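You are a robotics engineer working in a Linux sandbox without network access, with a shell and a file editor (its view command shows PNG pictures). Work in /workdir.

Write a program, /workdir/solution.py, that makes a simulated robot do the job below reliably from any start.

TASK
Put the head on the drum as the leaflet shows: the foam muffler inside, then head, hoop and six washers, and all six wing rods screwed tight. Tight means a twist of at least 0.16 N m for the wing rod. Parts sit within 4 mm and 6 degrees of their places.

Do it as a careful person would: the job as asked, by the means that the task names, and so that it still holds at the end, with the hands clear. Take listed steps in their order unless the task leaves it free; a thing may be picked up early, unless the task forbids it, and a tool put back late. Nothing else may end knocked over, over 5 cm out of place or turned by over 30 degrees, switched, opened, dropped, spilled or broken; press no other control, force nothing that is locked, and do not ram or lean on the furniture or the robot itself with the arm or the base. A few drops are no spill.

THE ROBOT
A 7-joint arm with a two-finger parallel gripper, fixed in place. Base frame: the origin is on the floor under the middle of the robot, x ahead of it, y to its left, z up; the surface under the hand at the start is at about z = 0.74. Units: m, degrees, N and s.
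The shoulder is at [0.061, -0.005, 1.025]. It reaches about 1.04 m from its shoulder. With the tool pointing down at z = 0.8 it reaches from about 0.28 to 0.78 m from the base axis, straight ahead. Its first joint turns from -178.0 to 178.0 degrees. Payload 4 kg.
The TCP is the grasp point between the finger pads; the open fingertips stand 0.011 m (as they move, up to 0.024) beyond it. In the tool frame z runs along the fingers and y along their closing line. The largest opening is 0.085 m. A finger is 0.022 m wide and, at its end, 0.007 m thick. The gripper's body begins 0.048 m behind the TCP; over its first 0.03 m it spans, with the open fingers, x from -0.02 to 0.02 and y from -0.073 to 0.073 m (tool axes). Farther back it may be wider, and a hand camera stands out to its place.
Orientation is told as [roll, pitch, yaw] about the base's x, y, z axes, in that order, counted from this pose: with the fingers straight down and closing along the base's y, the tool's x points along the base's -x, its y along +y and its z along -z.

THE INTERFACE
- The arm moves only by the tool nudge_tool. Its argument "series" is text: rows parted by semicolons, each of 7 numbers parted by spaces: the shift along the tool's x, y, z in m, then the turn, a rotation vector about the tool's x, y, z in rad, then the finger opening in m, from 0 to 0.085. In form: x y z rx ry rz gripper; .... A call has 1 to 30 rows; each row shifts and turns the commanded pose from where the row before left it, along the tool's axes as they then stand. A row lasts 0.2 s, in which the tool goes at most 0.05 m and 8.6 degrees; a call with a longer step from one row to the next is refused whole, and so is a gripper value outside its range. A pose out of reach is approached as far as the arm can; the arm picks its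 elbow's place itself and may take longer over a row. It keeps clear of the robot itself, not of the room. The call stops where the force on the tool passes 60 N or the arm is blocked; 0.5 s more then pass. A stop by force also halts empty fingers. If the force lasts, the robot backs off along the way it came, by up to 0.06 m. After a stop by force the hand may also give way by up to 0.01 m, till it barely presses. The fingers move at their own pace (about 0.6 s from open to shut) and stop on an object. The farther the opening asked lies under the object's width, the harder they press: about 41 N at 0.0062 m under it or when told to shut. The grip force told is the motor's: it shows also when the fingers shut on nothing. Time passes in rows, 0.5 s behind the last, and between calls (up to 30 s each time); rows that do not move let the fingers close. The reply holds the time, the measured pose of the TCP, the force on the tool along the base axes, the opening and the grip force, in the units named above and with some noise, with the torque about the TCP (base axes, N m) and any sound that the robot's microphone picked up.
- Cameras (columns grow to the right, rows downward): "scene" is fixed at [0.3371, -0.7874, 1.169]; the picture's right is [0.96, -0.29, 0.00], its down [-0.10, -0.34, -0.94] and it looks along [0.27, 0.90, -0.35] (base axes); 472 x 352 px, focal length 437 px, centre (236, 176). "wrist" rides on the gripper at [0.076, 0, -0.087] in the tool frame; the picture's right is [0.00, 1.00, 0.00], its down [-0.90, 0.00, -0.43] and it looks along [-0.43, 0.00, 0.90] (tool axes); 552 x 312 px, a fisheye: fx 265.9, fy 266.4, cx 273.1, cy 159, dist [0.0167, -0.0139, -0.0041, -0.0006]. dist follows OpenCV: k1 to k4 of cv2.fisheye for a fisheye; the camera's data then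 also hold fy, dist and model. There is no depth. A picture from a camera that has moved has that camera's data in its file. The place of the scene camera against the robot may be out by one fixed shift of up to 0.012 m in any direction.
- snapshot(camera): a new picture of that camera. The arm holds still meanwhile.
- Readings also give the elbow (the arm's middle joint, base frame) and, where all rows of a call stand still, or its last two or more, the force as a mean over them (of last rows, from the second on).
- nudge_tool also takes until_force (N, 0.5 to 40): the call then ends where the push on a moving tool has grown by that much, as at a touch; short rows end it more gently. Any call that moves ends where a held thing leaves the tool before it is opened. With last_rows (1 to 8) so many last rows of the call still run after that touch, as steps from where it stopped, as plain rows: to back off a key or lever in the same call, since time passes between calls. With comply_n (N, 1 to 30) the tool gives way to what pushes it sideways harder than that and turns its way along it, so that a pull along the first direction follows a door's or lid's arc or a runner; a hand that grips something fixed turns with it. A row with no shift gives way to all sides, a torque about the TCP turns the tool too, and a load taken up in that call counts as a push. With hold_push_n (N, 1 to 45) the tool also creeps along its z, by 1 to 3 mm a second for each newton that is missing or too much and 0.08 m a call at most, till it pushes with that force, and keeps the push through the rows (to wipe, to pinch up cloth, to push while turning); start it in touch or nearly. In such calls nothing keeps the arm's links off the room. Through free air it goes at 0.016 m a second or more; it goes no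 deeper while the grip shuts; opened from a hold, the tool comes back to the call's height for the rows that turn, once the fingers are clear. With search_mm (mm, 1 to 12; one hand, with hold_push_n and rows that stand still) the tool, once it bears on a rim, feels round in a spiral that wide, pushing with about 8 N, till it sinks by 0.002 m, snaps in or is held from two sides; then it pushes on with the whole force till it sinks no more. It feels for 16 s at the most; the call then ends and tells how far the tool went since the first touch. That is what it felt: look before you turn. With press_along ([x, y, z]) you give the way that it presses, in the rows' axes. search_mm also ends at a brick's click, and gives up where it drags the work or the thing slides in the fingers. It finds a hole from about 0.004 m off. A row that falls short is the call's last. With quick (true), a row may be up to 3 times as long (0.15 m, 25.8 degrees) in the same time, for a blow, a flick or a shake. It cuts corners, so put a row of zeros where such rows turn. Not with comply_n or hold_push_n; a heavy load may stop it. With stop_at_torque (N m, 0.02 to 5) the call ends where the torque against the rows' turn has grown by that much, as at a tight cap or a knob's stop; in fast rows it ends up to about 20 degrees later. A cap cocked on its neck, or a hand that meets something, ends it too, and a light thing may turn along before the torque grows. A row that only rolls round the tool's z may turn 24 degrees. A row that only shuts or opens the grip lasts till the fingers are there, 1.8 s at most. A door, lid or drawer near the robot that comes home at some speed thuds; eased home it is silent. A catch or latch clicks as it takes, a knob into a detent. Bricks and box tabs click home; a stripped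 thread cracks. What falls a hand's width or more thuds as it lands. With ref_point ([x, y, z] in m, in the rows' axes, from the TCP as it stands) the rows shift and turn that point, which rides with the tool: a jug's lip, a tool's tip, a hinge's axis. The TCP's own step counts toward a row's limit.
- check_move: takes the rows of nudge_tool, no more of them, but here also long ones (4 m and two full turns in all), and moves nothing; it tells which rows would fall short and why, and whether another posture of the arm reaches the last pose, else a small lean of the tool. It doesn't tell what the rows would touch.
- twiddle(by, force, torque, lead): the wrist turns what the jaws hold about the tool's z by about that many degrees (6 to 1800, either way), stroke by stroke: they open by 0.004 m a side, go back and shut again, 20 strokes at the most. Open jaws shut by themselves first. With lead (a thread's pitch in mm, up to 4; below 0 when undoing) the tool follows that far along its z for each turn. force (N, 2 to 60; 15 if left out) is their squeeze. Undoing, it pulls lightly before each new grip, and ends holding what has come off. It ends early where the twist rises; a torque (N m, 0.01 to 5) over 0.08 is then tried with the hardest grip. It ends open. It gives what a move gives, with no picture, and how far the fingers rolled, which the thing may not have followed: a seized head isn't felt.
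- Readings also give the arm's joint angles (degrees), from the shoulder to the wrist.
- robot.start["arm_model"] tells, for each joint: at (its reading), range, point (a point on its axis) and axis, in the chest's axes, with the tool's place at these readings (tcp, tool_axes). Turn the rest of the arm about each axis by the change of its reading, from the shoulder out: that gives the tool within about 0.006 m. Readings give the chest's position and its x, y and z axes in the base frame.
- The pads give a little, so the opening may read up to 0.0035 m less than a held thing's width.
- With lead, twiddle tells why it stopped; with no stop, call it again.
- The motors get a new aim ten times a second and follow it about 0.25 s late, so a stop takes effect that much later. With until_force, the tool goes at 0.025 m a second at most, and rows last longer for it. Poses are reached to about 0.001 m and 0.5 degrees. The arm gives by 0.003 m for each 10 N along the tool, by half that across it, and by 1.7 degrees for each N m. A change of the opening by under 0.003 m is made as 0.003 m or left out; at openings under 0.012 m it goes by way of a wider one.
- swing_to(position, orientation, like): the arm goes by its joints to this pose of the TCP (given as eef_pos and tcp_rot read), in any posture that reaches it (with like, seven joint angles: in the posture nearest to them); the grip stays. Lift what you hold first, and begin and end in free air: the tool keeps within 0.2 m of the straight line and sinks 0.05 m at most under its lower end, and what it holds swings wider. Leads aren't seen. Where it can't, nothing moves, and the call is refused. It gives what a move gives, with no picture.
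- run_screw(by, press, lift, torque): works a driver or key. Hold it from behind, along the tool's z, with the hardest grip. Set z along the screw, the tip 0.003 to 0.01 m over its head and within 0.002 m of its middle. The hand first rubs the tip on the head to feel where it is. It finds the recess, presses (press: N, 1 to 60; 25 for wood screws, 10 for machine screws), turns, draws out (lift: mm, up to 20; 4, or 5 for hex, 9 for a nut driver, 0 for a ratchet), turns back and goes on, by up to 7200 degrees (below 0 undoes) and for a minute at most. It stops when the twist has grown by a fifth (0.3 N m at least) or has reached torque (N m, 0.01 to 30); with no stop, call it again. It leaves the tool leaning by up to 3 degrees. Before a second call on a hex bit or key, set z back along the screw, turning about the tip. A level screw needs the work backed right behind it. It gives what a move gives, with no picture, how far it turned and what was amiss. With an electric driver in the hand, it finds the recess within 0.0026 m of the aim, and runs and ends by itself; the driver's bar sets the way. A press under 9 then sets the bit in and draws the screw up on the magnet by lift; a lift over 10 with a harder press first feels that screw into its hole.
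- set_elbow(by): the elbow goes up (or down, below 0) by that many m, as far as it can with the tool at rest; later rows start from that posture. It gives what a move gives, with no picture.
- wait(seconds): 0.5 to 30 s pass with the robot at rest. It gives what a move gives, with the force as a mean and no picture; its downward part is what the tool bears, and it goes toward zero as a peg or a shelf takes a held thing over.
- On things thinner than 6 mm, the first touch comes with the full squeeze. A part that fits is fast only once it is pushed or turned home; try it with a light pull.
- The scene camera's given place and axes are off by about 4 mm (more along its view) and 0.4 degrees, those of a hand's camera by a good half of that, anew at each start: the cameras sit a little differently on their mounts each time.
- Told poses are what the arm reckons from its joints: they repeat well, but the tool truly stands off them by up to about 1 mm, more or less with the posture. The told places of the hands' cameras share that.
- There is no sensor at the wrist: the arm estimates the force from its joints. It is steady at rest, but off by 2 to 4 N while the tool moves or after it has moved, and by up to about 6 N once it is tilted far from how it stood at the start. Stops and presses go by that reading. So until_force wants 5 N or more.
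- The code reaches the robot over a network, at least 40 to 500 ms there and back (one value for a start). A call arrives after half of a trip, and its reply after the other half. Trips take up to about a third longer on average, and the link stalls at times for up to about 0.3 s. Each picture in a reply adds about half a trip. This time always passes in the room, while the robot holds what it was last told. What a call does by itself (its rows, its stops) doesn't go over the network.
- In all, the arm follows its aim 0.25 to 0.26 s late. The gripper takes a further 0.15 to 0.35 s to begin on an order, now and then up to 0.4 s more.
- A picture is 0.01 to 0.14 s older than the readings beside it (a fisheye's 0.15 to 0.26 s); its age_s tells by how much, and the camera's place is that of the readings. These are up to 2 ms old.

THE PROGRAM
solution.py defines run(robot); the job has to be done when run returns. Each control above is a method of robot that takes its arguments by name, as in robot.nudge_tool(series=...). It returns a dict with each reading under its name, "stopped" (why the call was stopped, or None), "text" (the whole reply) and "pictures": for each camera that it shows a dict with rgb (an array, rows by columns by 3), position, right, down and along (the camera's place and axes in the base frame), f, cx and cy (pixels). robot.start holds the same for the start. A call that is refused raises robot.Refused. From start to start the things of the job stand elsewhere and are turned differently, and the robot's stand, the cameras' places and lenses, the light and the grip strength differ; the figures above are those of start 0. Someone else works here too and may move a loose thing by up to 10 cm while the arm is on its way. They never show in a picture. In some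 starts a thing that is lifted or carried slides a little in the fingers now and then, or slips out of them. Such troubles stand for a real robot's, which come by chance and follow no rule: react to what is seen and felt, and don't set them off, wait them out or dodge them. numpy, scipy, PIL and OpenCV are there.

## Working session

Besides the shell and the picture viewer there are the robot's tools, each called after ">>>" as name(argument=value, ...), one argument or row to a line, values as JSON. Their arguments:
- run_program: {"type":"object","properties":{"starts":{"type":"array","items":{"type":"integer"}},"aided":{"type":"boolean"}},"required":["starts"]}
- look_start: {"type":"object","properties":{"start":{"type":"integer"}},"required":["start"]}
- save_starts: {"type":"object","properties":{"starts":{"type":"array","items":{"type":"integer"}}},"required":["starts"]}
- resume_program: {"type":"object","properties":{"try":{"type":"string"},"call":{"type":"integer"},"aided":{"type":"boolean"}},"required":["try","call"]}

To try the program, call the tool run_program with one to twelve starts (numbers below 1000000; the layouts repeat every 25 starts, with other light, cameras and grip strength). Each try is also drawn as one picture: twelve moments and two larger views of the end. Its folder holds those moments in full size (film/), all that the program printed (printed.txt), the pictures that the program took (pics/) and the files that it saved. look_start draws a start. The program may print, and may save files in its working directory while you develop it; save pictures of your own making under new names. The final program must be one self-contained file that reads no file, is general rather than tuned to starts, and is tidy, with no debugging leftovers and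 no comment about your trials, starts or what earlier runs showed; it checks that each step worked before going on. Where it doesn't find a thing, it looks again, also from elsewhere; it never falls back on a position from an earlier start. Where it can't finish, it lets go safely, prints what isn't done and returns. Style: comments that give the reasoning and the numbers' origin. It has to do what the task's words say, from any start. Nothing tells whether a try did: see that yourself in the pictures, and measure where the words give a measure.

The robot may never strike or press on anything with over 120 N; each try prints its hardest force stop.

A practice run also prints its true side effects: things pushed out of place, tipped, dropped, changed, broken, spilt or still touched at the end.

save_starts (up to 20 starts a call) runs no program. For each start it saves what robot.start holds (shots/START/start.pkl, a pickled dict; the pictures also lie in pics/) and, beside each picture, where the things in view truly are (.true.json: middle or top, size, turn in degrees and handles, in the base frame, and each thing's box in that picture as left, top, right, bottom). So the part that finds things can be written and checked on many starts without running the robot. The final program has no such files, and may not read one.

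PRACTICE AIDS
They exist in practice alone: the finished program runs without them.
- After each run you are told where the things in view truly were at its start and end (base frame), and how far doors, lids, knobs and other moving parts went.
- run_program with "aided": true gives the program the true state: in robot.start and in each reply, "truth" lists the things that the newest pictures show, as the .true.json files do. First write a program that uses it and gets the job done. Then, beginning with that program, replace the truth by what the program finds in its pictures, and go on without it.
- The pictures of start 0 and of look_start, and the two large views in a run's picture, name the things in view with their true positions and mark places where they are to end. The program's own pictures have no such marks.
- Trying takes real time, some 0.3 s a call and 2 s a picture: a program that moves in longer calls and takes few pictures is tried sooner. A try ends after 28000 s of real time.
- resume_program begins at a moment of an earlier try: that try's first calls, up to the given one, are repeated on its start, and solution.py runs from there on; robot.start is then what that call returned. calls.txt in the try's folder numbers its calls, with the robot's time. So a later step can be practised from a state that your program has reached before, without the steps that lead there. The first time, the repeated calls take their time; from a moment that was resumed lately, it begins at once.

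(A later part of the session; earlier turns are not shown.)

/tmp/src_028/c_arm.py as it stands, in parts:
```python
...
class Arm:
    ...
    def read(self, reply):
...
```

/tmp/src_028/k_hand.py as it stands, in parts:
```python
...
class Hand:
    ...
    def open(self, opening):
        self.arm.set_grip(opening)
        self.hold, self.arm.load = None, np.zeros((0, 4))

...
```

>>> run_program(
  starts=[175,176,177,179,180,181,182,184,185,186,188,189],
  aided=true,
)

```text
start 175: the program ran to its end; ended at 1852 s after 1246 calls; force stops 0; side effects: none; picture: runs/028_start175/film.png
truly, at the start (base frame, m): drum head middle [0.73, 0.36, 0.794], turned -90.0 degrees; foam muffler middle [0.507, -0.07, 0.77], turned 41.0 degrees; sleeve washer middle [0.566, -0.115, 0.773], turned -90.0 degrees; drum hoop middle [0.733, -0.23, 0.769], turned -90.0 degrees; sleeve washer middle [0.566, -0.16, 0.773], turned -90.0 degrees; sleeve washer middle [0.566, -0.25, 0.773], turned -90.0 degrees; sleeve washer middle [0.566, -0.205, 0.773], turned -90.0 degrees; sleeve washer middle [0.566, -0.295, 0.773], turned -90.0 degrees; sleeve washer middle [0.566, -0.34, 0.773], turned -90.0 degrees; wing rod middle [0.506, 0.319, 0.747], turned -73.0 degrees; wing rod middle [0.488, 0.46, 0.747], turned 39.0 degrees; wing rod middle [0.46, 0.469, 0.75], turned 120.0 degrees; wing rod middle [0.527, 0.203, 0.748], turned 19.0 degrees; wing rod middle [0.543, 0.356, 0.772], turned -91.0 degrees; wing rod middle [0.566, 0.282, 0.79], turned 0.0 degrees; drum shell middle [0.743, 0.065, 0.791], turned -90.0 degrees
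truly, at the end (base frame, m): drum head middle [0.628, 0.069, 0.824], turned -96.0 degrees; sleeve washer middle [0.752, 0.093, 0.847], turned 39.0 degrees; drum hoop middle [0.625, 0.068, 0.834], turned -20.0 degrees; sleeve washer middle [0.507, 0.047, 0.832], turned -21.0 degrees; sleeve washer middle [0.585, -0.046, 0.831], turned 7.0 degrees; sleeve washer middle [0.703, -0.024, 0.838], turned -119.0 degrees; wing rod middle [0.566, 0.47, 0.79], turned -17.0 degrees; wing rod middle [0.508, 0.047, 0.839], turned 102.0 degrees; wing rod middle [0.565, 0.33, 0.79], turned 119.0 degrees; wing rod middle [0.566, 0.423, 0.79], turned -149.0 degrees; wing rod middle [0.567, 0.376, 0.79], turned -105.0 degrees; wing rod middle [0.754, 0.095, 0.85], turned -28.0 degrees; purple towel middle [0.536, 0.623, 0.761], its own corners [[0.523, 0.538, 0.744], [0.46, 0.608, 0.745], [0.437, 0.758, 0.719], [0.712, 0.68, 0.748]], 35% lying open; drum work board middle [0.708, 0.065, 0.769], turned -90.0 degrees
Stopped because a washer is missing. Not done: starting rod 1, starting rod 3, starting rod 6, starting rod 2, starting rod 5, tightening rod 4, tightening rod 1, tightening rod 3, tightening rod 6, tightening rod 2, tightening rod 5, pushing the drum back.

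start 176: the program ran to its end; ended at 3336 s after 1954 calls; force stops 0; side effects: none; picture: runs/028_start176/film.png
truly, at the start (base frame, m): drum head middle [0.68, 0.31, 0.794], turned -90.0 degrees; foam muffler middle [0.457, -0.088, 0.77], turned 141.0 degrees; sleeve washer middle [0.516, -0.165, 0.773], turned -90.0 degrees; drum hoop middle [0.683, -0.28, 0.769], turned -90.0 degrees; sleeve washer middle [0.516, -0.21, 0.773], turned -90.0 degrees; sleeve washer middle [0.516, -0.3, 0.773], turned -90.0 degrees; sleeve washer middle [0.516, -0.255, 0.773], turned -90.0 degrees; sleeve washer middle [0.516, -0.345, 0.773], turned -90.0 degrees; sleeve washer middle [0.516, -0.39, 0.773], turned -90.0 degrees; wing rod middle [0.455, 0.215, 0.747], turned -97.0 degrees; wing rod middle [0.478, 0.351, 0.748], turned -152.0 degrees; wing rod middle [0.556, 0.49, 0.747], turned -57.0 degrees; wing rod middle [0.541, 0.171, 0.761], turned 157.0 degrees; wing rod middle [0.449, 0.315, 0.747], turned -130.0 degrees; wing rod middle [0.537, 0.222, 0.789], turned -25.0 degrees; drum work board middle [0.658, 0.015, 0.769], turned -90.0 degrees
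truly, at the end (base frame, m): drum head middle [0.691, 0.016, 0.824], turned -108.0 degrees; sleeve washer middle [0.812, 0.015, 0.831], turned -51.0 degrees; drum hoop middle [0.692, 0.016, 0.829], turned -31.0 degrees; sleeve washer middle [0.753, 0.12, 0.831], turned -17.0 degrees; sleeve washer middle [0.57, 0.018, 0.831], turned -59.0 degrees; sleeve washer middle [0.632, 0.122, 0.831], turned -119.0 degrees; sleeve washer middle [0.629, -0.088, 0.831], turned -30.0 degrees; sleeve washer middle [0.75, -0.089, 0.831], turned -114.0 degrees; wing rod middle [0.569, 0.018, 0.835], turned 60.0 degrees; wing rod middle [0.631, 0.122, 0.835], turned -109.0 degrees; wing rod middle [0.629, -0.088, 0.835], turned -100.0 degrees; wing rod middle [0.75, -0.089, 0.835], turned 66.0 degrees; wing rod middle [0.811, 0.015, 0.835], turned 90.0 degrees; wing rod middle [0.752, 0.12, 0.835], turned -81.0 degrees; drum shell middle [0.69, 0.016, 0.791], turned -91.0 degrees; drum work board middle [0.658, 0.015, 0.769], turned -90.0 degrees
The head is on the drum, and all six rods are tight.

start 177: the program ran to its end; ended at 2811 s after 2015 calls; force stops 0; side effects: none; picture: runs/028_start177/film.png
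truly, at the start (base frame, m): drum head middle [0.68, 0.36, 0.794], turned -90.0 degrees; foam muffler middle [0.503, -0.045, 0.784], turned -100.0 degrees; sleeve washer middle [0.516, -0.115, 0.773], turned -90.0 degrees; drum hoop middle [0.683, -0.23, 0.769], turned -90.0 degrees; sleeve washer middle [0.516, -0.16, 0.773], turned -90.0 degrees; sleeve washer middle [0.516, -0.25, 0.773], turned -90.0 degrees; sleeve washer middle [0.516, -0.205, 0.773], turned -90.0 degrees; sleeve washer middle [0.516, -0.295, 0.773], turned -90.0 degrees; sleeve washer middle [0.516, -0.34, 0.773], turned -90.0 degrees; wing rod middle [0.453, 0.299, 0.747], turned -34.0 degrees; wing rod middle [0.457, 0.411, 0.747], turned -77.0 degrees; wing rod middle [0.482, 0.448, 0.758], turned -90.0 degrees; wing rod middle [0.495, 0.218, 0.761], turned 5.0 degrees; wing rod middle [0.442, 0.501, 0.747], turned -59.0 degrees; wing rod middle [0.54, 0.311, 0.764], turned -84.0 degrees; drum shell middle [0.693, 0.065, 0.791], turned -90.0 degrees
truly, at the end (base frame, m): drum head middle [0.621, 0.06, 0.824], turned -107.0 degrees; sleeve washer middle [0.741, 0.06, 0.831], turned -85.0 degrees; drum hoop middle [0.621, 0.06, 0.829], turned -89.0 degrees; sleeve washer middle [0.68, 0.165, 0.831], turned -17.0 degrees; sleeve washer middle [0.5, 0.058, 0.831], turned -60.0 degrees; sleeve washer middle [0.558, 0.164, 0.831], turned -85.0 degrees; sleeve washer middle [0.561, -0.046, 0.831], turned -30.0 degrees; sleeve washer middle [0.682, -0.045, 0.831], turned -115.0 degrees; wing rod middle [0.68, 0.165, 0.839], turned -77.0 degrees; wing rod middle [0.741, 0.061, 0.839], turned -85.0 degrees; wing rod middle [0.682, -0.045, 0.839], turned -94.0 degrees; wing rod middle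 [0.499, 0.058, 0.839], turned 97.0 degrees; wing rod middle [0.559, 0.164, 0.839], turned -74.0 degrees; wing rod middle [0.54, 0.311, 0.764], turned -84.0 degrees; drum shell middle [0.62, 0.059, 0.791], turned -89.0 degrees; drum work board middle [0.658, 0.065, 0.769], turned -90.0 degrees
Stopped because a rod is missing. Not done: starting rod 5, tightening rod 4, tightening rod 1, tightening rod 3, tightening rod 6, tightening rod 2, tightening rod 5, pushing the drum back.

start 179: the program ran to its end; ended at 2305 s after 1371 calls; force stops 0; side effects: none; picture: runs/028_start179/film.png
truly, at the start (base frame, m): drum head middle [0.68, 0.26, 0.794], turned -90.0 degrees; foam muffler middle [0.43, -0.14, 0.77], turned -128.0 degrees; sleeve washer middle [0.516, -0.215, 0.773], turned -90.0 degrees; drum hoop middle [0.683, -0.33, 0.769], turned -90.0 degrees; sleeve washer middle [0.516, -0.26, 0.773], turned -90.0 degrees; sleeve washer middle [0.516, -0.35, 0.773], turned -90.0 degrees; sleeve washer middle [0.516, -0.305, 0.773], turned -90.0 degrees; sleeve washer middle [0.516, -0.395, 0.773], turned -90.0 degrees; sleeve washer middle [0.516, -0.44, 0.773], turned -90.0 degrees; wing rod middle [0.466, 0.284, 0.747], turned 128.0 degrees; wing rod middle [0.387, 0.275, 0.747], turned 131.0 degrees; wing rod middle [0.369, 0.395, 0.747], turned 179.0 degrees; wing rod middle [0.525, 0.115, 0.79], turned -82.0 degrees; wing rod middle [0.491, 0.426, 0.747], turned -123.0 degrees; wing rod middle [0.551, 0.166, 0.761], turned 9.0 degrees; drum work board middle [0.658, -0.035, 0.769], turned -90.0 degrees
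truly, at the end (base frame, m): drum head middle [0.691, -0.038, 0.824], turned -108.0 degrees; sleeve washer middle [0.811, -0.037, 0.831], turned -64.0 degrees; drum hoop middle [0.691, -0.038, 0.829], turned -30.0 degrees; sleeve washer middle [0.75, 0.067, 0.831], turned -5.0 degrees; sleeve washer middle [0.569, -0.038, 0.831], turned -58.0 degrees; sleeve washer middle [0.629, 0.067, 0.831], turned -131.0 degrees; sleeve washer middle [0.63, -0.143, 0.831], turned 10.0 degrees; sleeve washer middle [0.751, -0.143, 0.831], turned -110.0 degrees; wing rod middle [0.811, -0.038, 0.835], turned -77.0 degrees; wing rod middle [0.569, -0.039, 0.835], turned -63.0 degrees; wing rod middle [0.629, 0.066, 0.835], turned 53.0 degrees; wing rod middle [0.751, -0.143, 0.835], turned 64.0 degrees; wing rod middle [0.63, -0.143, 0.835], turned -103.0 degrees; wing rod middle [0.75, 0.067, 0.835], turned 96.0 degrees; drum shell middle [0.69, -0.038, 0.791], turned -90.0 degrees; drum work board middle [0.658, -0.035, 0.769], turned -90.0 degrees
The head is on the drum, and all six rods are tight.

start 180: the program ran to its end; ended at 3632 s after 2188 calls; force stops 0; side effects: none; picture: runs/028_start180/film.png
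truly, at the start (base frame, m): drum head middle [0.226, 0.806, 0.794], turned -45.0 degrees; foam muffler middle [0.409, 0.4, 0.784], turned -135.0 degrees; sleeve washer middle [0.446, 0.354, 0.773], turned -45.0 degrees; drum hoop middle [0.646, 0.391, 0.769], turned -45.0 degrees; sleeve washer middle [0.478, 0.323, 0.773], turned -45.0 degrees; sleeve washer middle [0.542, 0.259, 0.773], turned -45.0 degrees; sleeve washer middle [0.51, 0.291, 0.773], turned -45.0 degrees; sleeve washer middle [0.573, 0.227, 0.773], turned -45.0 degrees; sleeve washer middle [0.605, 0.195, 0.773], turned -45.0 degrees; wing rod middle [0.118, 0.655, 0.789], turned -58.0 degrees; wing rod middle [0.037, 0.701, 0.751], turned -23.0 degrees; wing rod middle [0.071, 0.622, 0.747], turned 70.0 degrees; wing rod middle [0.183, 0.534, 0.747], turned -74.0 degrees; wing rod middle [0.017, 0.803, 0.757], turned 25.0 degrees; wing rod middle [0.194, 0.656, 0.761], turned -148.0 degrees; drum work board middle [0.419, 0.582, 0.769], turned -45.0 degrees
truly, at the end (base frame, m): drum head middle [0.351, 0.487, 0.824], turned -23.0 degrees; sleeve washer middle [0.426, 0.581, 0.831], turned 21.0 degrees; drum hoop middle [0.352, 0.486, 0.829], turned -38.0 degrees; sleeve washer middle [0.306, 0.598, 0.831], turned 35.0 degrees; sleeve washer middle [0.278, 0.391, 0.831], turned -24.0 degrees; sleeve washer middle [0.397, 0.374, 0.831], turned 6.0 degrees; sleeve washer middle [0.471, 0.469, 0.831], turned -71.0 degrees; wing rod middle [0.277, 0.391, 0.835], turned -21.0 degrees; wing rod middle [0.232, 0.503, 0.839], turned -26.0 degrees; wing rod middle [0.427, 0.581, 0.839], turned -37.0 degrees; wing rod middle [0.472, 0.469, 0.839], turned 135.0 degrees; wing rod middle [0.397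, 0.374, 0.839], turned -47.0 degrees; wing rod middle [0.307, 0.598, 0.839], turned -28.0 degrees; drum shell middle [0.352, 0.486, 0.791], turned -38.0 degrees; drum work board middle [0.419, 0.582, 0.769], turned -45.0 degrees; drum leaflet middle [0.618, 0.786, 0.873], turned -45.0 degrees
Stopped because 'watchdog'. Not done: tightening rod 1, tightening rod 3, tightening rod 6, tightening rod 2, tightening rod 5, pushing the drum back.

start 181: the program ran to its end; ended at 3713 s after 2240 calls; force stops 0; side effects: none; picture: runs/028_start181/film.png
truly, at the start (base frame, m): drum head middle [0.806, -0.226, 0.794], turned -135.0 degrees; foam muffler middle [0.534, -0.172, 0.77], turned 3.0 degrees; sleeve washer middle [0.354, -0.446, 0.773], turned -135.0 degrees; drum hoop middle [0.391, -0.646, 0.769], turned -135.0 degrees; sleeve washer middle [0.322, -0.478, 0.773], turned -135.0 degrees; sleeve washer middle [0.259, -0.542, 0.773], turned -135.0 degrees; sleeve washer middle [0.291, -0.51, 0.773], turned -135.0 degrees; sleeve washer middle [0.227, -0.573, 0.773], turned -135.0 degrees; sleeve washer middle [0.195, -0.605, 0.773], turned -135.0 degrees; wing rod middle [0.594, -0.083, 0.747], turned 108.0 degrees; wing rod middle [0.71, 0.017, 0.747], turned -68.0 degrees; wing rod middle [0.735, -0.066, 0.79], turned -45.0 degrees; wing rod middle [0.602, -0.199, 0.79], turned -45.0 degrees; wing rod middle [0.661, -0.071, 0.747], turned -87.0 degrees
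truly, at the end (base frame, m): drum head middle [0.5, -0.353, 0.824], turned -156.0 degrees; sleeve washer middle [0.587, -0.437, 0.831], turned 168.0 degrees; drum hoop middle [0.5, -0.353, 0.829], turned -74.0 degrees; sleeve washer middle [0.617, -0.319, 0.831], turned -53.0 degrees; sleeve washer middle [0.413, -0.268, 0.831], turned -126.0 degrees; sleeve washer middle [0.53, -0.235, 0.831], turned -146.0 degrees; sleeve washer middle [0.384, -0.386, 0.831], turned -16.0 degrees; sleeve washer middle [0.471, -0.47, 0.831], turned 176.0 degrees; wing rod middle [0.47, -0.47, 0.835], turned -150.0 degrees; wing rod middle [0.384, -0.385, 0.839], turned 45.0 degrees; wing rod middle [0.616, -0.319, 0.839], turned -118.0 degrees; wing rod middle [0.413, -0.268, 0.835], turned -93.0 degrees; wing rod middle [0.587, -0.437, 0.835], turned -113.0 degrees; wing rod middle [0.53, -0.235, 0.835], turned -130.0 degrees; drum shell middle [0.5, -0.352, 0.791], turned -134.0 degrees; drum work board middle [0.582, -0.419, 0.769], turned -135.0 degrees
Stopped because 'watchdog'. Not done: tightening rod 2, tightening rod 5, pushing the drum back.

start 182: the program ran to its end; ended at 2675 s after 1659 calls; force stops 0; side effects: none; picture: runs/028_start182/film.png
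truly, at the start (base frame, m): drum head middle [0.68, 0.36, 0.794], turned -90.0 degrees; foam muffler middle [0.42, -0.031, 0.77], turned -150.0 degrees; sleeve washer middle [0.516, -0.115, 0.773], turned -90.0 degrees; drum hoop middle [0.683, -0.23, 0.769], turned -90.0 degrees; sleeve washer middle [0.516, -0.16, 0.773], turned -90.0 degrees; sleeve washer middle [0.516, -0.25, 0.773], turned -90.0 degrees; sleeve washer middle [0.516, -0.205, 0.773], turned -90.0 degrees; sleeve washer middle [0.516, -0.295, 0.773], turned -90.0 degrees; sleeve washer middle [0.516, -0.34, 0.773], turned -90.0 degrees; wing rod middle [0.351, 0.466, 0.747], turned 124.0 degrees; wing rod middle [0.427, 0.502, 0.747], turned -82.0 degrees; wing rod middle [0.419, 0.338, 0.747], turned 20.0 degrees; wing rod middle [0.591, 0.219, 0.761], turned 68.0 degrees; wing rod middle [0.463, 0.396, 0.747], turned -135.0 degrees; wing rod middle [0.516, 0.282, 0.79], turned 0.0 degrees; drum shell middle [0.693, 0.065, 0.791], turned -90.0 degrees
truly, at the end (base frame, m): drum head middle [0.691, 0.067, 0.824], turned -114.0 degrees; sleeve washer middle [0.812, 0.063, 0.831], turned -88.0 degrees; drum hoop middle [0.691, 0.067, 0.829], turned -92.0 degrees; sleeve washer middle [0.755, 0.17, 0.831], turned 6.0 degrees; sleeve washer middle [0.57, 0.071, 0.831], turned -74.0 degrees; sleeve washer middle [0.634, 0.173, 0.831], turned -145.0 degrees; sleeve washer middle [0.627, -0.036, 0.831], turned -24.0 degrees; sleeve washer middle [0.748, -0.04, 0.831], turned -121.0 degrees; wing rod middle [0.626, -0.036, 0.835], turned 97.0 degrees; wing rod middle [0.811, 0.063, 0.835], turned 77.0 degrees; wing rod middle [0.754, 0.169, 0.835], turned -79.0 degrees; wing rod middle [0.633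, 0.173, 0.835], turned 89.0 degrees; wing rod middle [0.747, -0.04, 0.835], turned -112.0 degrees; wing rod middle [0.569, 0.071, 0.835], turned -56.0 degrees; drum shell middle [0.69, 0.067, 0.791], turned -92.0 degrees; drum work board middle [0.658, 0.065, 0.769], turned -90.0 degrees
The head is on the drum, and all six rods are tight.

start 184: the program ran to its end; ended at 3691 s after 2143 calls; force stops 0; side effects: none; picture: runs/028_start184/film.png
truly, at the start (base frame, m): drum head middle [0.68, 0.31, 0.794], turned -90.0 degrees; foam muffler middle [0.423, -0.115, 0.77], turned 67.0 degrees; sleeve washer middle [0.516, -0.165, 0.773], turned -90.0 degrees; drum hoop middle [0.683, -0.28, 0.769], turned -90.0 degrees; sleeve washer middle [0.516, -0.21, 0.773], turned -90.0 degrees; sleeve washer middle [0.516, -0.3, 0.773], turned -90.0 degrees; sleeve washer middle [0.516, -0.255, 0.773], turned -90.0 degrees; sleeve washer middle [0.516, -0.345, 0.773], turned -90.0 degrees; sleeve washer middle [0.516, -0.39, 0.773], turned -90.0 degrees; wing rod middle [0.383, 0.371, 0.747], turned -85.0 degrees; wing rod middle [0.438, 0.248, 0.747], turned -139.0 degrees; wing rod middle [0.484, 0.43, 0.749], turned 159.0 degrees; wing rod middle [0.472, 0.166, 0.747], turned -173.0 degrees; wing rod middle [0.569, 0.479, 0.747], turned 132.0 degrees; wing rod middle [0.516, 0.232, 0.79], turned 0.0 degrees; purple towel middle [0.486, 0.573, 0.761], its own corners [[0.473, 0.488, 0.744], [0.41, 0.558, 0.745], [0.387, 0.708, 0.719], [0.662, 0.63, 0.748]], 35% lying open
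truly, at the end (base frame, m): drum head middle [0.616, 0.008, 0.824], turned -107.0 degrees; sleeve washer middle [0.737, 0.007, 0.831], turned -71.0 degrees; drum hoop middle [0.617, 0.009, 0.829], turned -31.0 degrees; sleeve washer middle [0.678, 0.113, 0.831], turned -8.0 degrees; sleeve washer middle [0.496, 0.011, 0.831], turned -62.0 degrees; sleeve washer middle [0.558, 0.115, 0.831], turned -125.0 degrees; sleeve washer middle [0.555, -0.095, 0.831], turned -20.0 degrees; sleeve washer middle [0.675, -0.097, 0.831], turned -119.0 degrees; wing rod middle [0.679, 0.113, 0.835], turned 84.0 degrees; wing rod middle [0.675, -0.096, 0.835], turned -84.0 degrees; wing rod middle [0.554, -0.094, 0.835], turned -101.0 degrees; wing rod middle [0.496, 0.011, 0.835], turned 120.0 degrees; wing rod middle [0.558, 0.115, 0.835], turned -80.0 degrees; wing rod middle [0.738, 0.007, 0.835], turned -90.0 degrees; drum shell middle [0.617, 0.009, 0.791], turned -91.0 degrees; drum work board middle [0.658, 0.015, 0.769], turned -90.0 degrees
Stopped because 'watchdog'. Not done: pushing the drum back.

start 185: the program ran to its end; ended at 2743 s after 1364 calls; force stops 0; side effects: none; picture: runs/028_start185/film.png
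truly, at the start (base frame, m): drum head middle [0.68, 0.26, 0.794], turned -90.0 degrees; foam muffler middle [0.446, -0.161, 0.77], turned -140.0 degrees; sleeve washer middle [0.516, -0.215, 0.773], turned -90.0 degrees; drum hoop middle [0.683, -0.33, 0.769], turned -90.0 degrees; sleeve washer middle [0.516, -0.26, 0.773], turned -90.0 degrees; sleeve washer middle [0.516, -0.35, 0.773], turned -90.0 degrees; sleeve washer middle [0.516, -0.305, 0.773], turned -90.0 degrees; sleeve washer middle [0.516, -0.395, 0.773], turned -90.0 degrees; sleeve washer middle [0.516, -0.44, 0.773], turned -90.0 degrees; wing rod middle [0.432, 0.424, 0.746], turned -16.0 degrees; wing rod middle [0.457, 0.362, 0.747], turned 16.0 degrees; wing rod middle [0.4, 0.335, 0.747], turned -12.0 degrees; wing rod middle [0.516, 0.135, 0.79], turned 0.0 degrees; wing rod middle [0.449, 0.254, 0.747], turned 19.0 degrees; wing rod middle [0.516, 0.182, 0.79], turned 0.0 degrees; purple towel middle [0.486, 0.523, 0.76], its own corners [[0.473, 0.438, 0.744], [0.411, 0.508, 0.745], [0.387, 0.658, 0.719], [0.663, 0.58, 0.748]], 35% lying open
truly, at the end (base frame, m): drum head middle [0.693, -0.039, 0.824], turned -111.0 degrees; sleeve washer middle [0.813, -0.035, 0.831], turned -65.0 degrees; drum hoop middle [0.693, -0.039, 0.829], turned -28.0 degrees; sleeve washer middle [0.749, 0.068, 0.831], turned 12.0 degrees; sleeve washer middle [0.571, -0.043, 0.831], turned -61.0 degrees; sleeve washer middle [0.628, 0.064, 0.831], turned -116.0 degrees; sleeve washer middle [0.635, -0.145, 0.831], turned 12.0 degrees; sleeve washer middle [0.756, -0.142, 0.831], turned -113.0 degrees; wing rod middle [0.628, 0.064, 0.835], turned -80.0 degrees; wing rod middle [0.749, 0.068, 0.835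], turned 38.0 degrees; wing rod middle [0.635, -0.145, 0.835], turned -87.0 degrees; wing rod middle [0.571, -0.043, 0.835], turned -76.0 degrees; wing rod middle [0.755, -0.142, 0.835], turned 81.0 degrees; wing rod middle [0.813, -0.035, 0.835], turned -105.0 degrees; drum shell middle [0.692, -0.039, 0.791], turned -88.0 degrees; drum work board middle [0.658, -0.035, 0.769], turned -90.0 degrees
The head is on the drum, and all six rods are tight.

start 186: the program ran to its end; ended at 2824 s after 1605 calls; force stops 0; side effects: none; picture: runs/028_start186/film.png
truly, at the start (base frame, m): drum head middle [0.73, 0.21, 0.794], turned -90.0 degrees; foam muffler middle [0.576, -0.185, 0.784], turned -90.0 degrees; sleeve washer middle [0.566, -0.265, 0.773], turned -90.0 degrees; drum hoop middle [0.733, -0.38, 0.769], turned -90.0 degrees; sleeve washer middle [0.566, -0.31, 0.773], turned -90.0 degrees; sleeve washer middle [0.566, -0.4, 0.773], turned -90.0 degrees; sleeve washer middle [0.566, -0.355, 0.773], turned -90.0 degrees; sleeve washer middle [0.566, -0.445, 0.773], turned -90.0 degrees; sleeve washer middle [0.566, -0.49, 0.773], turned -90.0 degrees; wing rod middle [0.491, 0.361, 0.747], turned -28.0 degrees; wing rod middle [0.566, 0.32, 0.79], turned 0.0 degrees; wing rod middle [0.474, 0.262, 0.747], turned -44.0 degrees; wing rod middle [0.665, 0.062, 0.761], turned 34.0 degrees; wing rod middle [0.484, 0.113, 0.747], turned -103.0 degrees; wing rod middle [0.566, 0.132, 0.79], turned 0.0 degrees; drum work board middle [0.708, -0.085, 0.769], turned -90.0 degrees
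truly, at the end (base frame, m): drum head middle [0.74, -0.086, 0.824], turned -109.0 degrees; sleeve washer middle [0.861, -0.094, 0.831], turned -75.0 degrees; drum hoop middle [0.741, -0.086, 0.829], turned -94.0 degrees; sleeve washer middle [0.808, 0.014, 0.831], turned 0.0 degrees; sleeve washer middle [0.619, -0.078, 0.831], turned -66.0 degrees; sleeve washer middle [0.687, 0.023, 0.831], turned 91.0 degrees; sleeve washer middle [0.673, -0.186, 0.831], turned -29.0 degrees; sleeve washer middle [0.793, -0.195, 0.831], turned -124.0 degrees; wing rod middle [0.807, 0.014, 0.835], turned -103.0 degrees; wing rod middle [0.672, -0.186, 0.835], turned -109.0 degrees; wing rod middle [0.793, -0.195, 0.835], turned 59.0 degrees; wing rod middle [0.619, -0.078, 0.835], turned 111.0 degrees; wing rod middle [0.686, 0.023, 0.835], turned 63.0 degrees; wing rod middle [0.86, -0.094, 0.835], turned -94.0 degrees; drum shell middle [0.74, -0.086, 0.791], turned -94.0 degrees; drum work board middle [0.708, -0.085, 0.769], turned -90.0 degrees
The head is on the drum, and all six rods are tight.

start 188: the program ran to its end; ended at 2330 s after 1384 calls; force stops 0; side effects: none; picture: runs/028_start188/film.png
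truly, at the start (base frame, m): drum head middle [0.68, 0.46, 0.794], turned -90.0 degrees; foam muffler middle [0.437, 0.048, 0.77], turned 75.0 degrees; sleeve washer middle [0.516, -0.015, 0.773], turned -90.0 degrees; drum hoop middle [0.683, -0.13, 0.769], turned -90.0 degrees; sleeve washer middle [0.516, -0.06, 0.773], turned -90.0 degrees; sleeve washer middle [0.516, -0.15, 0.773], turned -90.0 degrees; sleeve washer middle [0.516, -0.105, 0.773], turned -90.0 degrees; sleeve washer middle [0.516, -0.195, 0.773], turned -90.0 degrees; sleeve washer middle [0.516, -0.24, 0.773], turned -90.0 degrees; wing rod middle [0.459, 0.454, 0.746], turned 143.0 degrees; wing rod middle [0.46, 0.589, 0.747], turned 31.0 degrees; wing rod middle [0.455, 0.513, 0.747], turned -95.0 degrees; wing rod middle [0.455, 0.335, 0.747], turned -72.0 degrees; wing rod middle [0.458, 0.422, 0.747], turned -90.0 degrees; wing rod middle [0.516, 0.382, 0.79], turned 0.0 degrees; drum work board middle [0.658, 0.165, 0.769], turned -90.0 degrees
truly, at the end (base frame, m): drum head middle [0.689, 0.167, 0.824], turned -101.0 degrees; sleeve washer middle [0.81, 0.177, 0.831], turned -80.0 degrees; drum hoop middle [0.69, 0.167, 0.829], turned -85.0 degrees; sleeve washer middle [0.741, 0.276, 0.831], turned -31.0 degrees; sleeve washer middle [0.569, 0.156, 0.831], turned -68.0 degrees; sleeve washer middle [0.62, 0.266, 0.831], turned -116.0 degrees; sleeve washer middle [0.638, 0.057, 0.831], turned -2.0 degrees; sleeve washer middle [0.759, 0.067, 0.831], turned -135.0 degrees; wing rod middle [0.62, 0.265, 0.835], turned -37.0 degrees; wing rod middle [0.638, 0.057, 0.835], turned 77.0 degrees; wing rod middle [0.74, 0.276, 0.835], turned -70.0 degrees; wing rod middle [0.568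, 0.156, 0.835], turned -61.0 degrees; wing rod middle [0.758, 0.067, 0.835], turned -102.0 degrees; wing rod middle [0.809, 0.176, 0.835], turned -79.0 degrees; drum shell middle [0.689, 0.166, 0.791], turned -85.0 degrees; drum work board middle [0.658, 0.165, 0.769], turned -90.0 degrees
The head is on the drum, and all six rods are tight.

start 189: the program ran to its end; ended at 2735 s after 1580 calls; force stops 0; side effects: none; picture: runs/028_start189/film.png
truly, at the start (base frame, m): drum head middle [0.68, 0.26, 0.794], turned -90.0 degrees; foam muffler middle [0.427, -0.157, 0.767], turned -89.0 degrees; sleeve washer middle [0.516, -0.215, 0.773], turned -90.0 degrees; drum hoop middle [0.683, -0.33, 0.769], turned -90.0 degrees; sleeve washer middle [0.516, -0.26, 0.773], turned -90.0 degrees; sleeve washer middle [0.516, -0.35, 0.773], turned -90.0 degrees; sleeve washer middle [0.516, -0.305, 0.773], turned -90.0 degrees; sleeve washer middle [0.516, -0.395, 0.773], turned -90.0 degrees; sleeve washer middle [0.516, -0.44, 0.773], turned -90.0 degrees; wing rod middle [0.459, 0.139, 0.747], turned 132.0 degrees; wing rod middle [0.464, 0.369, 0.747], turned -5.0 degrees; wing rod middle [0.368, 0.25, 0.747], turned -26.0 degrees; wing rod middle [0.552, 0.119, 0.761], turned 132.0 degrees; wing rod middle [0.474, 0.23, 0.747], turned -22.0 degrees; wing rod middle [0.476, 0.289, 0.747], turned -30.0 degrees
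truly, at the end (base frame, m): drum head middle [0.693, -0.038, 0.824], turned -106.0 degrees; sleeve washer middle [0.813, -0.038, 0.831], turned -68.0 degrees; drum hoop middle [0.693, -0.038, 0.829], turned -30.0 degrees; sleeve washer middle [0.753, 0.067, 0.831], turned -4.0 degrees; sleeve washer middle [0.571, -0.038, 0.831], turned -60.0 degrees; sleeve washer middle [0.632, 0.067, 0.831], turned -119.0 degrees; sleeve washer middle [0.632, -0.143, 0.831], turned 25.0 degrees; sleeve washer middle [0.753, -0.142, 0.831], turned -111.0 degrees; wing rod middle [0.813, -0.038, 0.835], turned -74.0 degrees; wing rod middle [0.752, -0.143, 0.835], turned 65.0 degrees; wing rod middle [0.571, -0.038, 0.835], turned 102.0 degrees; wing rod middle [0.631, -0.143, 0.835], turned 47.0 degrees; wing rod middle [0.631, 0.067, 0.835], turned 68.0 degrees; wing rod middle [0.752, 0.067, 0.835], turned 97.0 degrees; drum shell middle [0.692, -0.038, 0.791], turned -90.0 degrees; drum work board middle [0.658, -0.035, 0.769], turned -90.0 degrees
The head is on the drum, and all six rods are tight.
```

```bash
cd /workdir; cat > tools/sum.py <<'E'
import sys,glob,re,collections
for d in sorted(glob.glob('/workdir/runs/%s_*'%sys.argv[1])):
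    L=open(d+'/log.txt').read().split('\n'); ph=collections.OrderedDict(); cur=None; t0=0; mis=collections.Counter(); n=collections.Counter()
    for l in L:
        m=re.match(r'===== (.*) t ([\d.]+) cpu',l)
        if m:
            if cur: ph[cur]=ph.get(cur,0)+float(m[2])-t0
            cur=m[1].replace('the ','').split()[0][:5]; t0=float(m[2])
        if l.startswith('MISHAP'): mis[cur+':'+re.sub(r' t [\d.]+$','',l[7:])[-22:]]+=1
        for k in ('SWING','REFUSED','NOWAY','survey','DROPPED','no plan','searched','rows 70','rows 300','PLAN w','PLAN hoop'):
            if l.strip().startswith(k): n[k]+=1
    print(d[-3:],' '.join('%s %d'%kv for kv in ph.items()),cur); print('     ',dict(n)); 
    if mis: print('     ',dict(mis))
E
python3 tools/sum.py 028
```

```text
175 findi 67 muffl 78 head 65 stand 437 drawi 33 measu 8 hoop 44 washe 204 start 900 FAILE
      {'survey': 2, 'PLAN w': 15, 'SWING': 1, 'PLAN hoop': 1, 'DROPPED': 1}
      {'start: fingers missed a wing': 1, 'start:fingers missed a thing': 4, 'start:s now the measured one': 1, 'start: fell short of a place': 1}
176 findi 74 muffl 82 head 62 stand 1492 drawi 33 measu 8 hoop 44 washe 204 start 604 tight 682 pushi 46 DONE
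      {'survey': 3, 'PLAN w': 34, 'no plan': 2, 'SWING': 1, 'PLAN hoop': 1}
      {'stand:fingers missed a thing': 1}
177 findi 67 muffl 81 head 64 stand 975 drawi 34 measu 8 hoop 43 washe 250 start 1278 FAILE
      {'survey': 13, 'PLAN w': 13, 'no plan': 36, 'SWING': 1, 'PLAN hoop': 1}
179 findi 71 muffl 76 head 59 stand 498 drawi 29 measu 7 hoop 41 washe 192 start 597 tight 686 pushi 43 DONE
      {'survey': 2, 'PLAN w': 15, 'SWING': 1, 'PLAN hoop': 1}
      {'stand:fingers missed a thing': 1}
180 findi 75 muffl 132 head 70 stand 2294 drawi 32 measu 7 hoop 43 washe 205 start 653 tight 114 FAILE
      {'survey': 5, 'no plan': 4, 'PLAN w': 47, 'REFUSED': 1, 'SWING': 2, 'PLAN hoop': 1}
      {'stand:fingers missed a thing': 7}
181 findi 66 muffl 77 head 62 stand 2115 drawi 35 measu 8 hoop 41 washe 202 start 647 tight 452 FAILE
      {'survey': 3, 'PLAN w': 55, 'DROPPED': 1, 'PLAN hoop': 1}
      {'stand:s now the measured one': 1}
182 findi 66 muffl 161 head 64 stand 630 drawi 32 measu 8 hoop 42 washe 224 start 684 tight 716 pushi 42 DONE
      {'survey': 6, 'PLAN w': 12, 'SWING': 2, 'PLAN hoop': 1}
184 findi 84 muffl 85 head 68 stand 978 drawi 36 measu 9 hoop 48 washe 224 start 1376 tight 767 pushi 8 FAILE
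      {'survey': 10, 'no plan': 24, 'PLAN w': 18, 'DROPPED': 2, 'PLAN hoop': 1}
      {'stand:s now the measured one': 1, 'start:fingers missed a thing': 1, 'start:s now the measured one': 1}
185 findi 93 muffl 95 head 74 stand 569 drawi 38 measu 11 hoop 53 washe 258 start 689 tight 805 pushi 52 DONE
      {'survey': 2, 'PLAN w': 14, 'SWING': 1, 'PLAN hoop': 1}
      {'stand:fingers missed a thing': 1}
186 findi 77 muffl 93 head 65 stand 388 drawi 34 measu 9 hoop 47 washe 218 start 1091 tight 709 pushi 87 DONE
      {'survey': 2, 'SWING': 1, 'PLAN w': 13, 'PLAN hoop': 1}
      {'start:fingers missed a thing': 5}
188 findi 74 muffl 75 head 61 stand 490 drawi 30 measu 7 hoop 40 washe 214 start 603 tight 687 pushi 45 DONE
      {'survey': 2, 'PLAN w': 15, 'SWING': 1, 'PLAN hoop': 1}
189 findi 79 muffl 292 head 64 stand 636 drawi 33 measu 9 hoop 44 washe 205 start 617 tight 708 pushi 43 DONE
      {'survey': 2, 'DROPPED': 1, 'PLAN w': 15, 'SWING': 1, 'PLAN hoop': 1}
      {'muffl:s now the measured one': 3, 'stand:fingers missed a thing': 1}
```

```bash
cd /workdir && wc -l src/*.py exp/hooks.py && python3 tools/sum.py 028
```

```text
   187 src/a_core.py
   101 src/b_solid.py
   218 src/c_arm.py
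   157 src/d_view.py
    60 src/e_board.py
   149 src/f_fit.py
   155 src/g_rods.py
   214 src/h_things.py
   190 src/i_plan.py
   316 src/j_bench.py
   126 src/k_hand.py
   127 src/l_rack.py
   242 src/m_parts.py
   303 src/n_fasten.py
    33 src/o_run.py
    88 exp/hooks.py
  2666 total
175 findi 67 muffl 78 head 65 stand 437 drawi 33 measu 8 hoop 44 washe 204 start 900 FAILE
      {'survey': 2, 'PLAN w': 15, 'SWING': 1, 'PLAN hoop': 1, 'DROPPED': 1}
      {'start: fingers missed a wing': 1, 'start:fingers missed a thing': 4, 'start:s now the measured one': 1, 'start: fell short of a place': 1}
176 findi 74 muffl 82 head 62 stand 1492 drawi 33 measu 8 hoop 44 washe 204 start 604 tight 682 pushi 46 DONE
      {'survey': 3, 'PLAN w': 34, 'no plan': 2, 'SWING': 1, 'PLAN hoop': 1}
      {'stand:fingers missed a thing': 1}
177 findi 67 muffl 81 head 64 stand 975 drawi 34 measu 8 hoop 43 washe 250 start 1278 FAILE
      {'survey': 13, 'PLAN w': 13, 'no plan': 36, 'SWING': 1, 'PLAN hoop': 1}
179 findi 71 muffl 76 head 59 stand 498 drawi 29 measu 7 hoop 41 washe 192 start 597 tight 686 pushi 43 DONE
      {'survey': 2, 'PLAN w': 15, 'SWING': 1, 'PLAN hoop': 1}
      {'stand:fingers missed a thing': 1}
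180 findi 75 muffl 132 head 70 stand 2294 drawi 32 measu 7 hoop 43 washe 205 start 653 tight 114 FAILE
      {'survey': 5, 'no plan': 4, 'PLAN w': 47, 'REFUSED': 1, 'SWING': 2, 'PLAN hoop': 1}
      {'stand:fingers missed a thing': 7}
181 findi 66 muffl 77 head 62 stand 2115 drawi 35 measu 8 hoop 41 washe 202 start 647 tight 452 FAILE
      {'survey': 3, 'PLAN w': 55, 'DROPPED': 1, 'PLAN hoop': 1}
      {'stand:s now the measured one': 1}
182 findi 66 muffl 161 head 64 stand 630 drawi 32 measu 8 hoop 42 washe 224 start 684 tight 716 pushi 42 DONE
      {'survey': 6, 'PLAN w': 12, 'SWING': 2, 'PLAN hoop': 1}
184 findi 84 muffl 85 head 68 stand 978 drawi 36 measu 9 hoop 48 washe 224 start 1376 tight 767 pushi 8 FAILE
      {'survey': 10, 'no plan': 24, 'PLAN w': 18, 'DROPPED': 2, 'PLAN hoop': 1}
      {'stand:s now the measured one': 1, 'start:fingers missed a thing': 1, 'start:s now the measured one': 1}
185 findi 93 muffl 95 head 74 stand 569 drawi 38 measu 11 hoop 53 washe 258 start 689 tight 805 pushi 52 DONE
      {'survey': 2, 'PLAN w': 14, 'SWING': 1, 'PLAN hoop': 1}
      {'stand:fingers missed a thing': 1}
186 findi 77 muffl 93 head 65 stand 388 drawi 34 measu 9 hoop 47 washe 218 start 1091 tight 709 pushi 87 DONE
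      {'survey': 2, 'SWING': 1, 'PLAN w': 13, 'PLAN hoop': 1}
      {'start:fingers missed a thing': 5}
188 findi 74 muffl 75 head 61 stand 490 drawi 30 measu 7 hoop 40 washe 214 start 603 tight 687 pushi 45 DONE
      {'survey': 2, 'PLAN w': 15, 'SWING': 1, 'PLAN hoop': 1}
189 findi 79 muffl 292 head 64 stand 636 drawi 33 measu 9 hoop 44 washe 205 start 617 tight 708 pushi 43 DONE
      {'survey': 2, 'DROPPED': 1, 'PLAN w': 15, 'SWING': 1, 'PLAN hoop': 1}
      {'muffl:s now the measured one': 3, 'stand:fingers missed a thing': 1}
```

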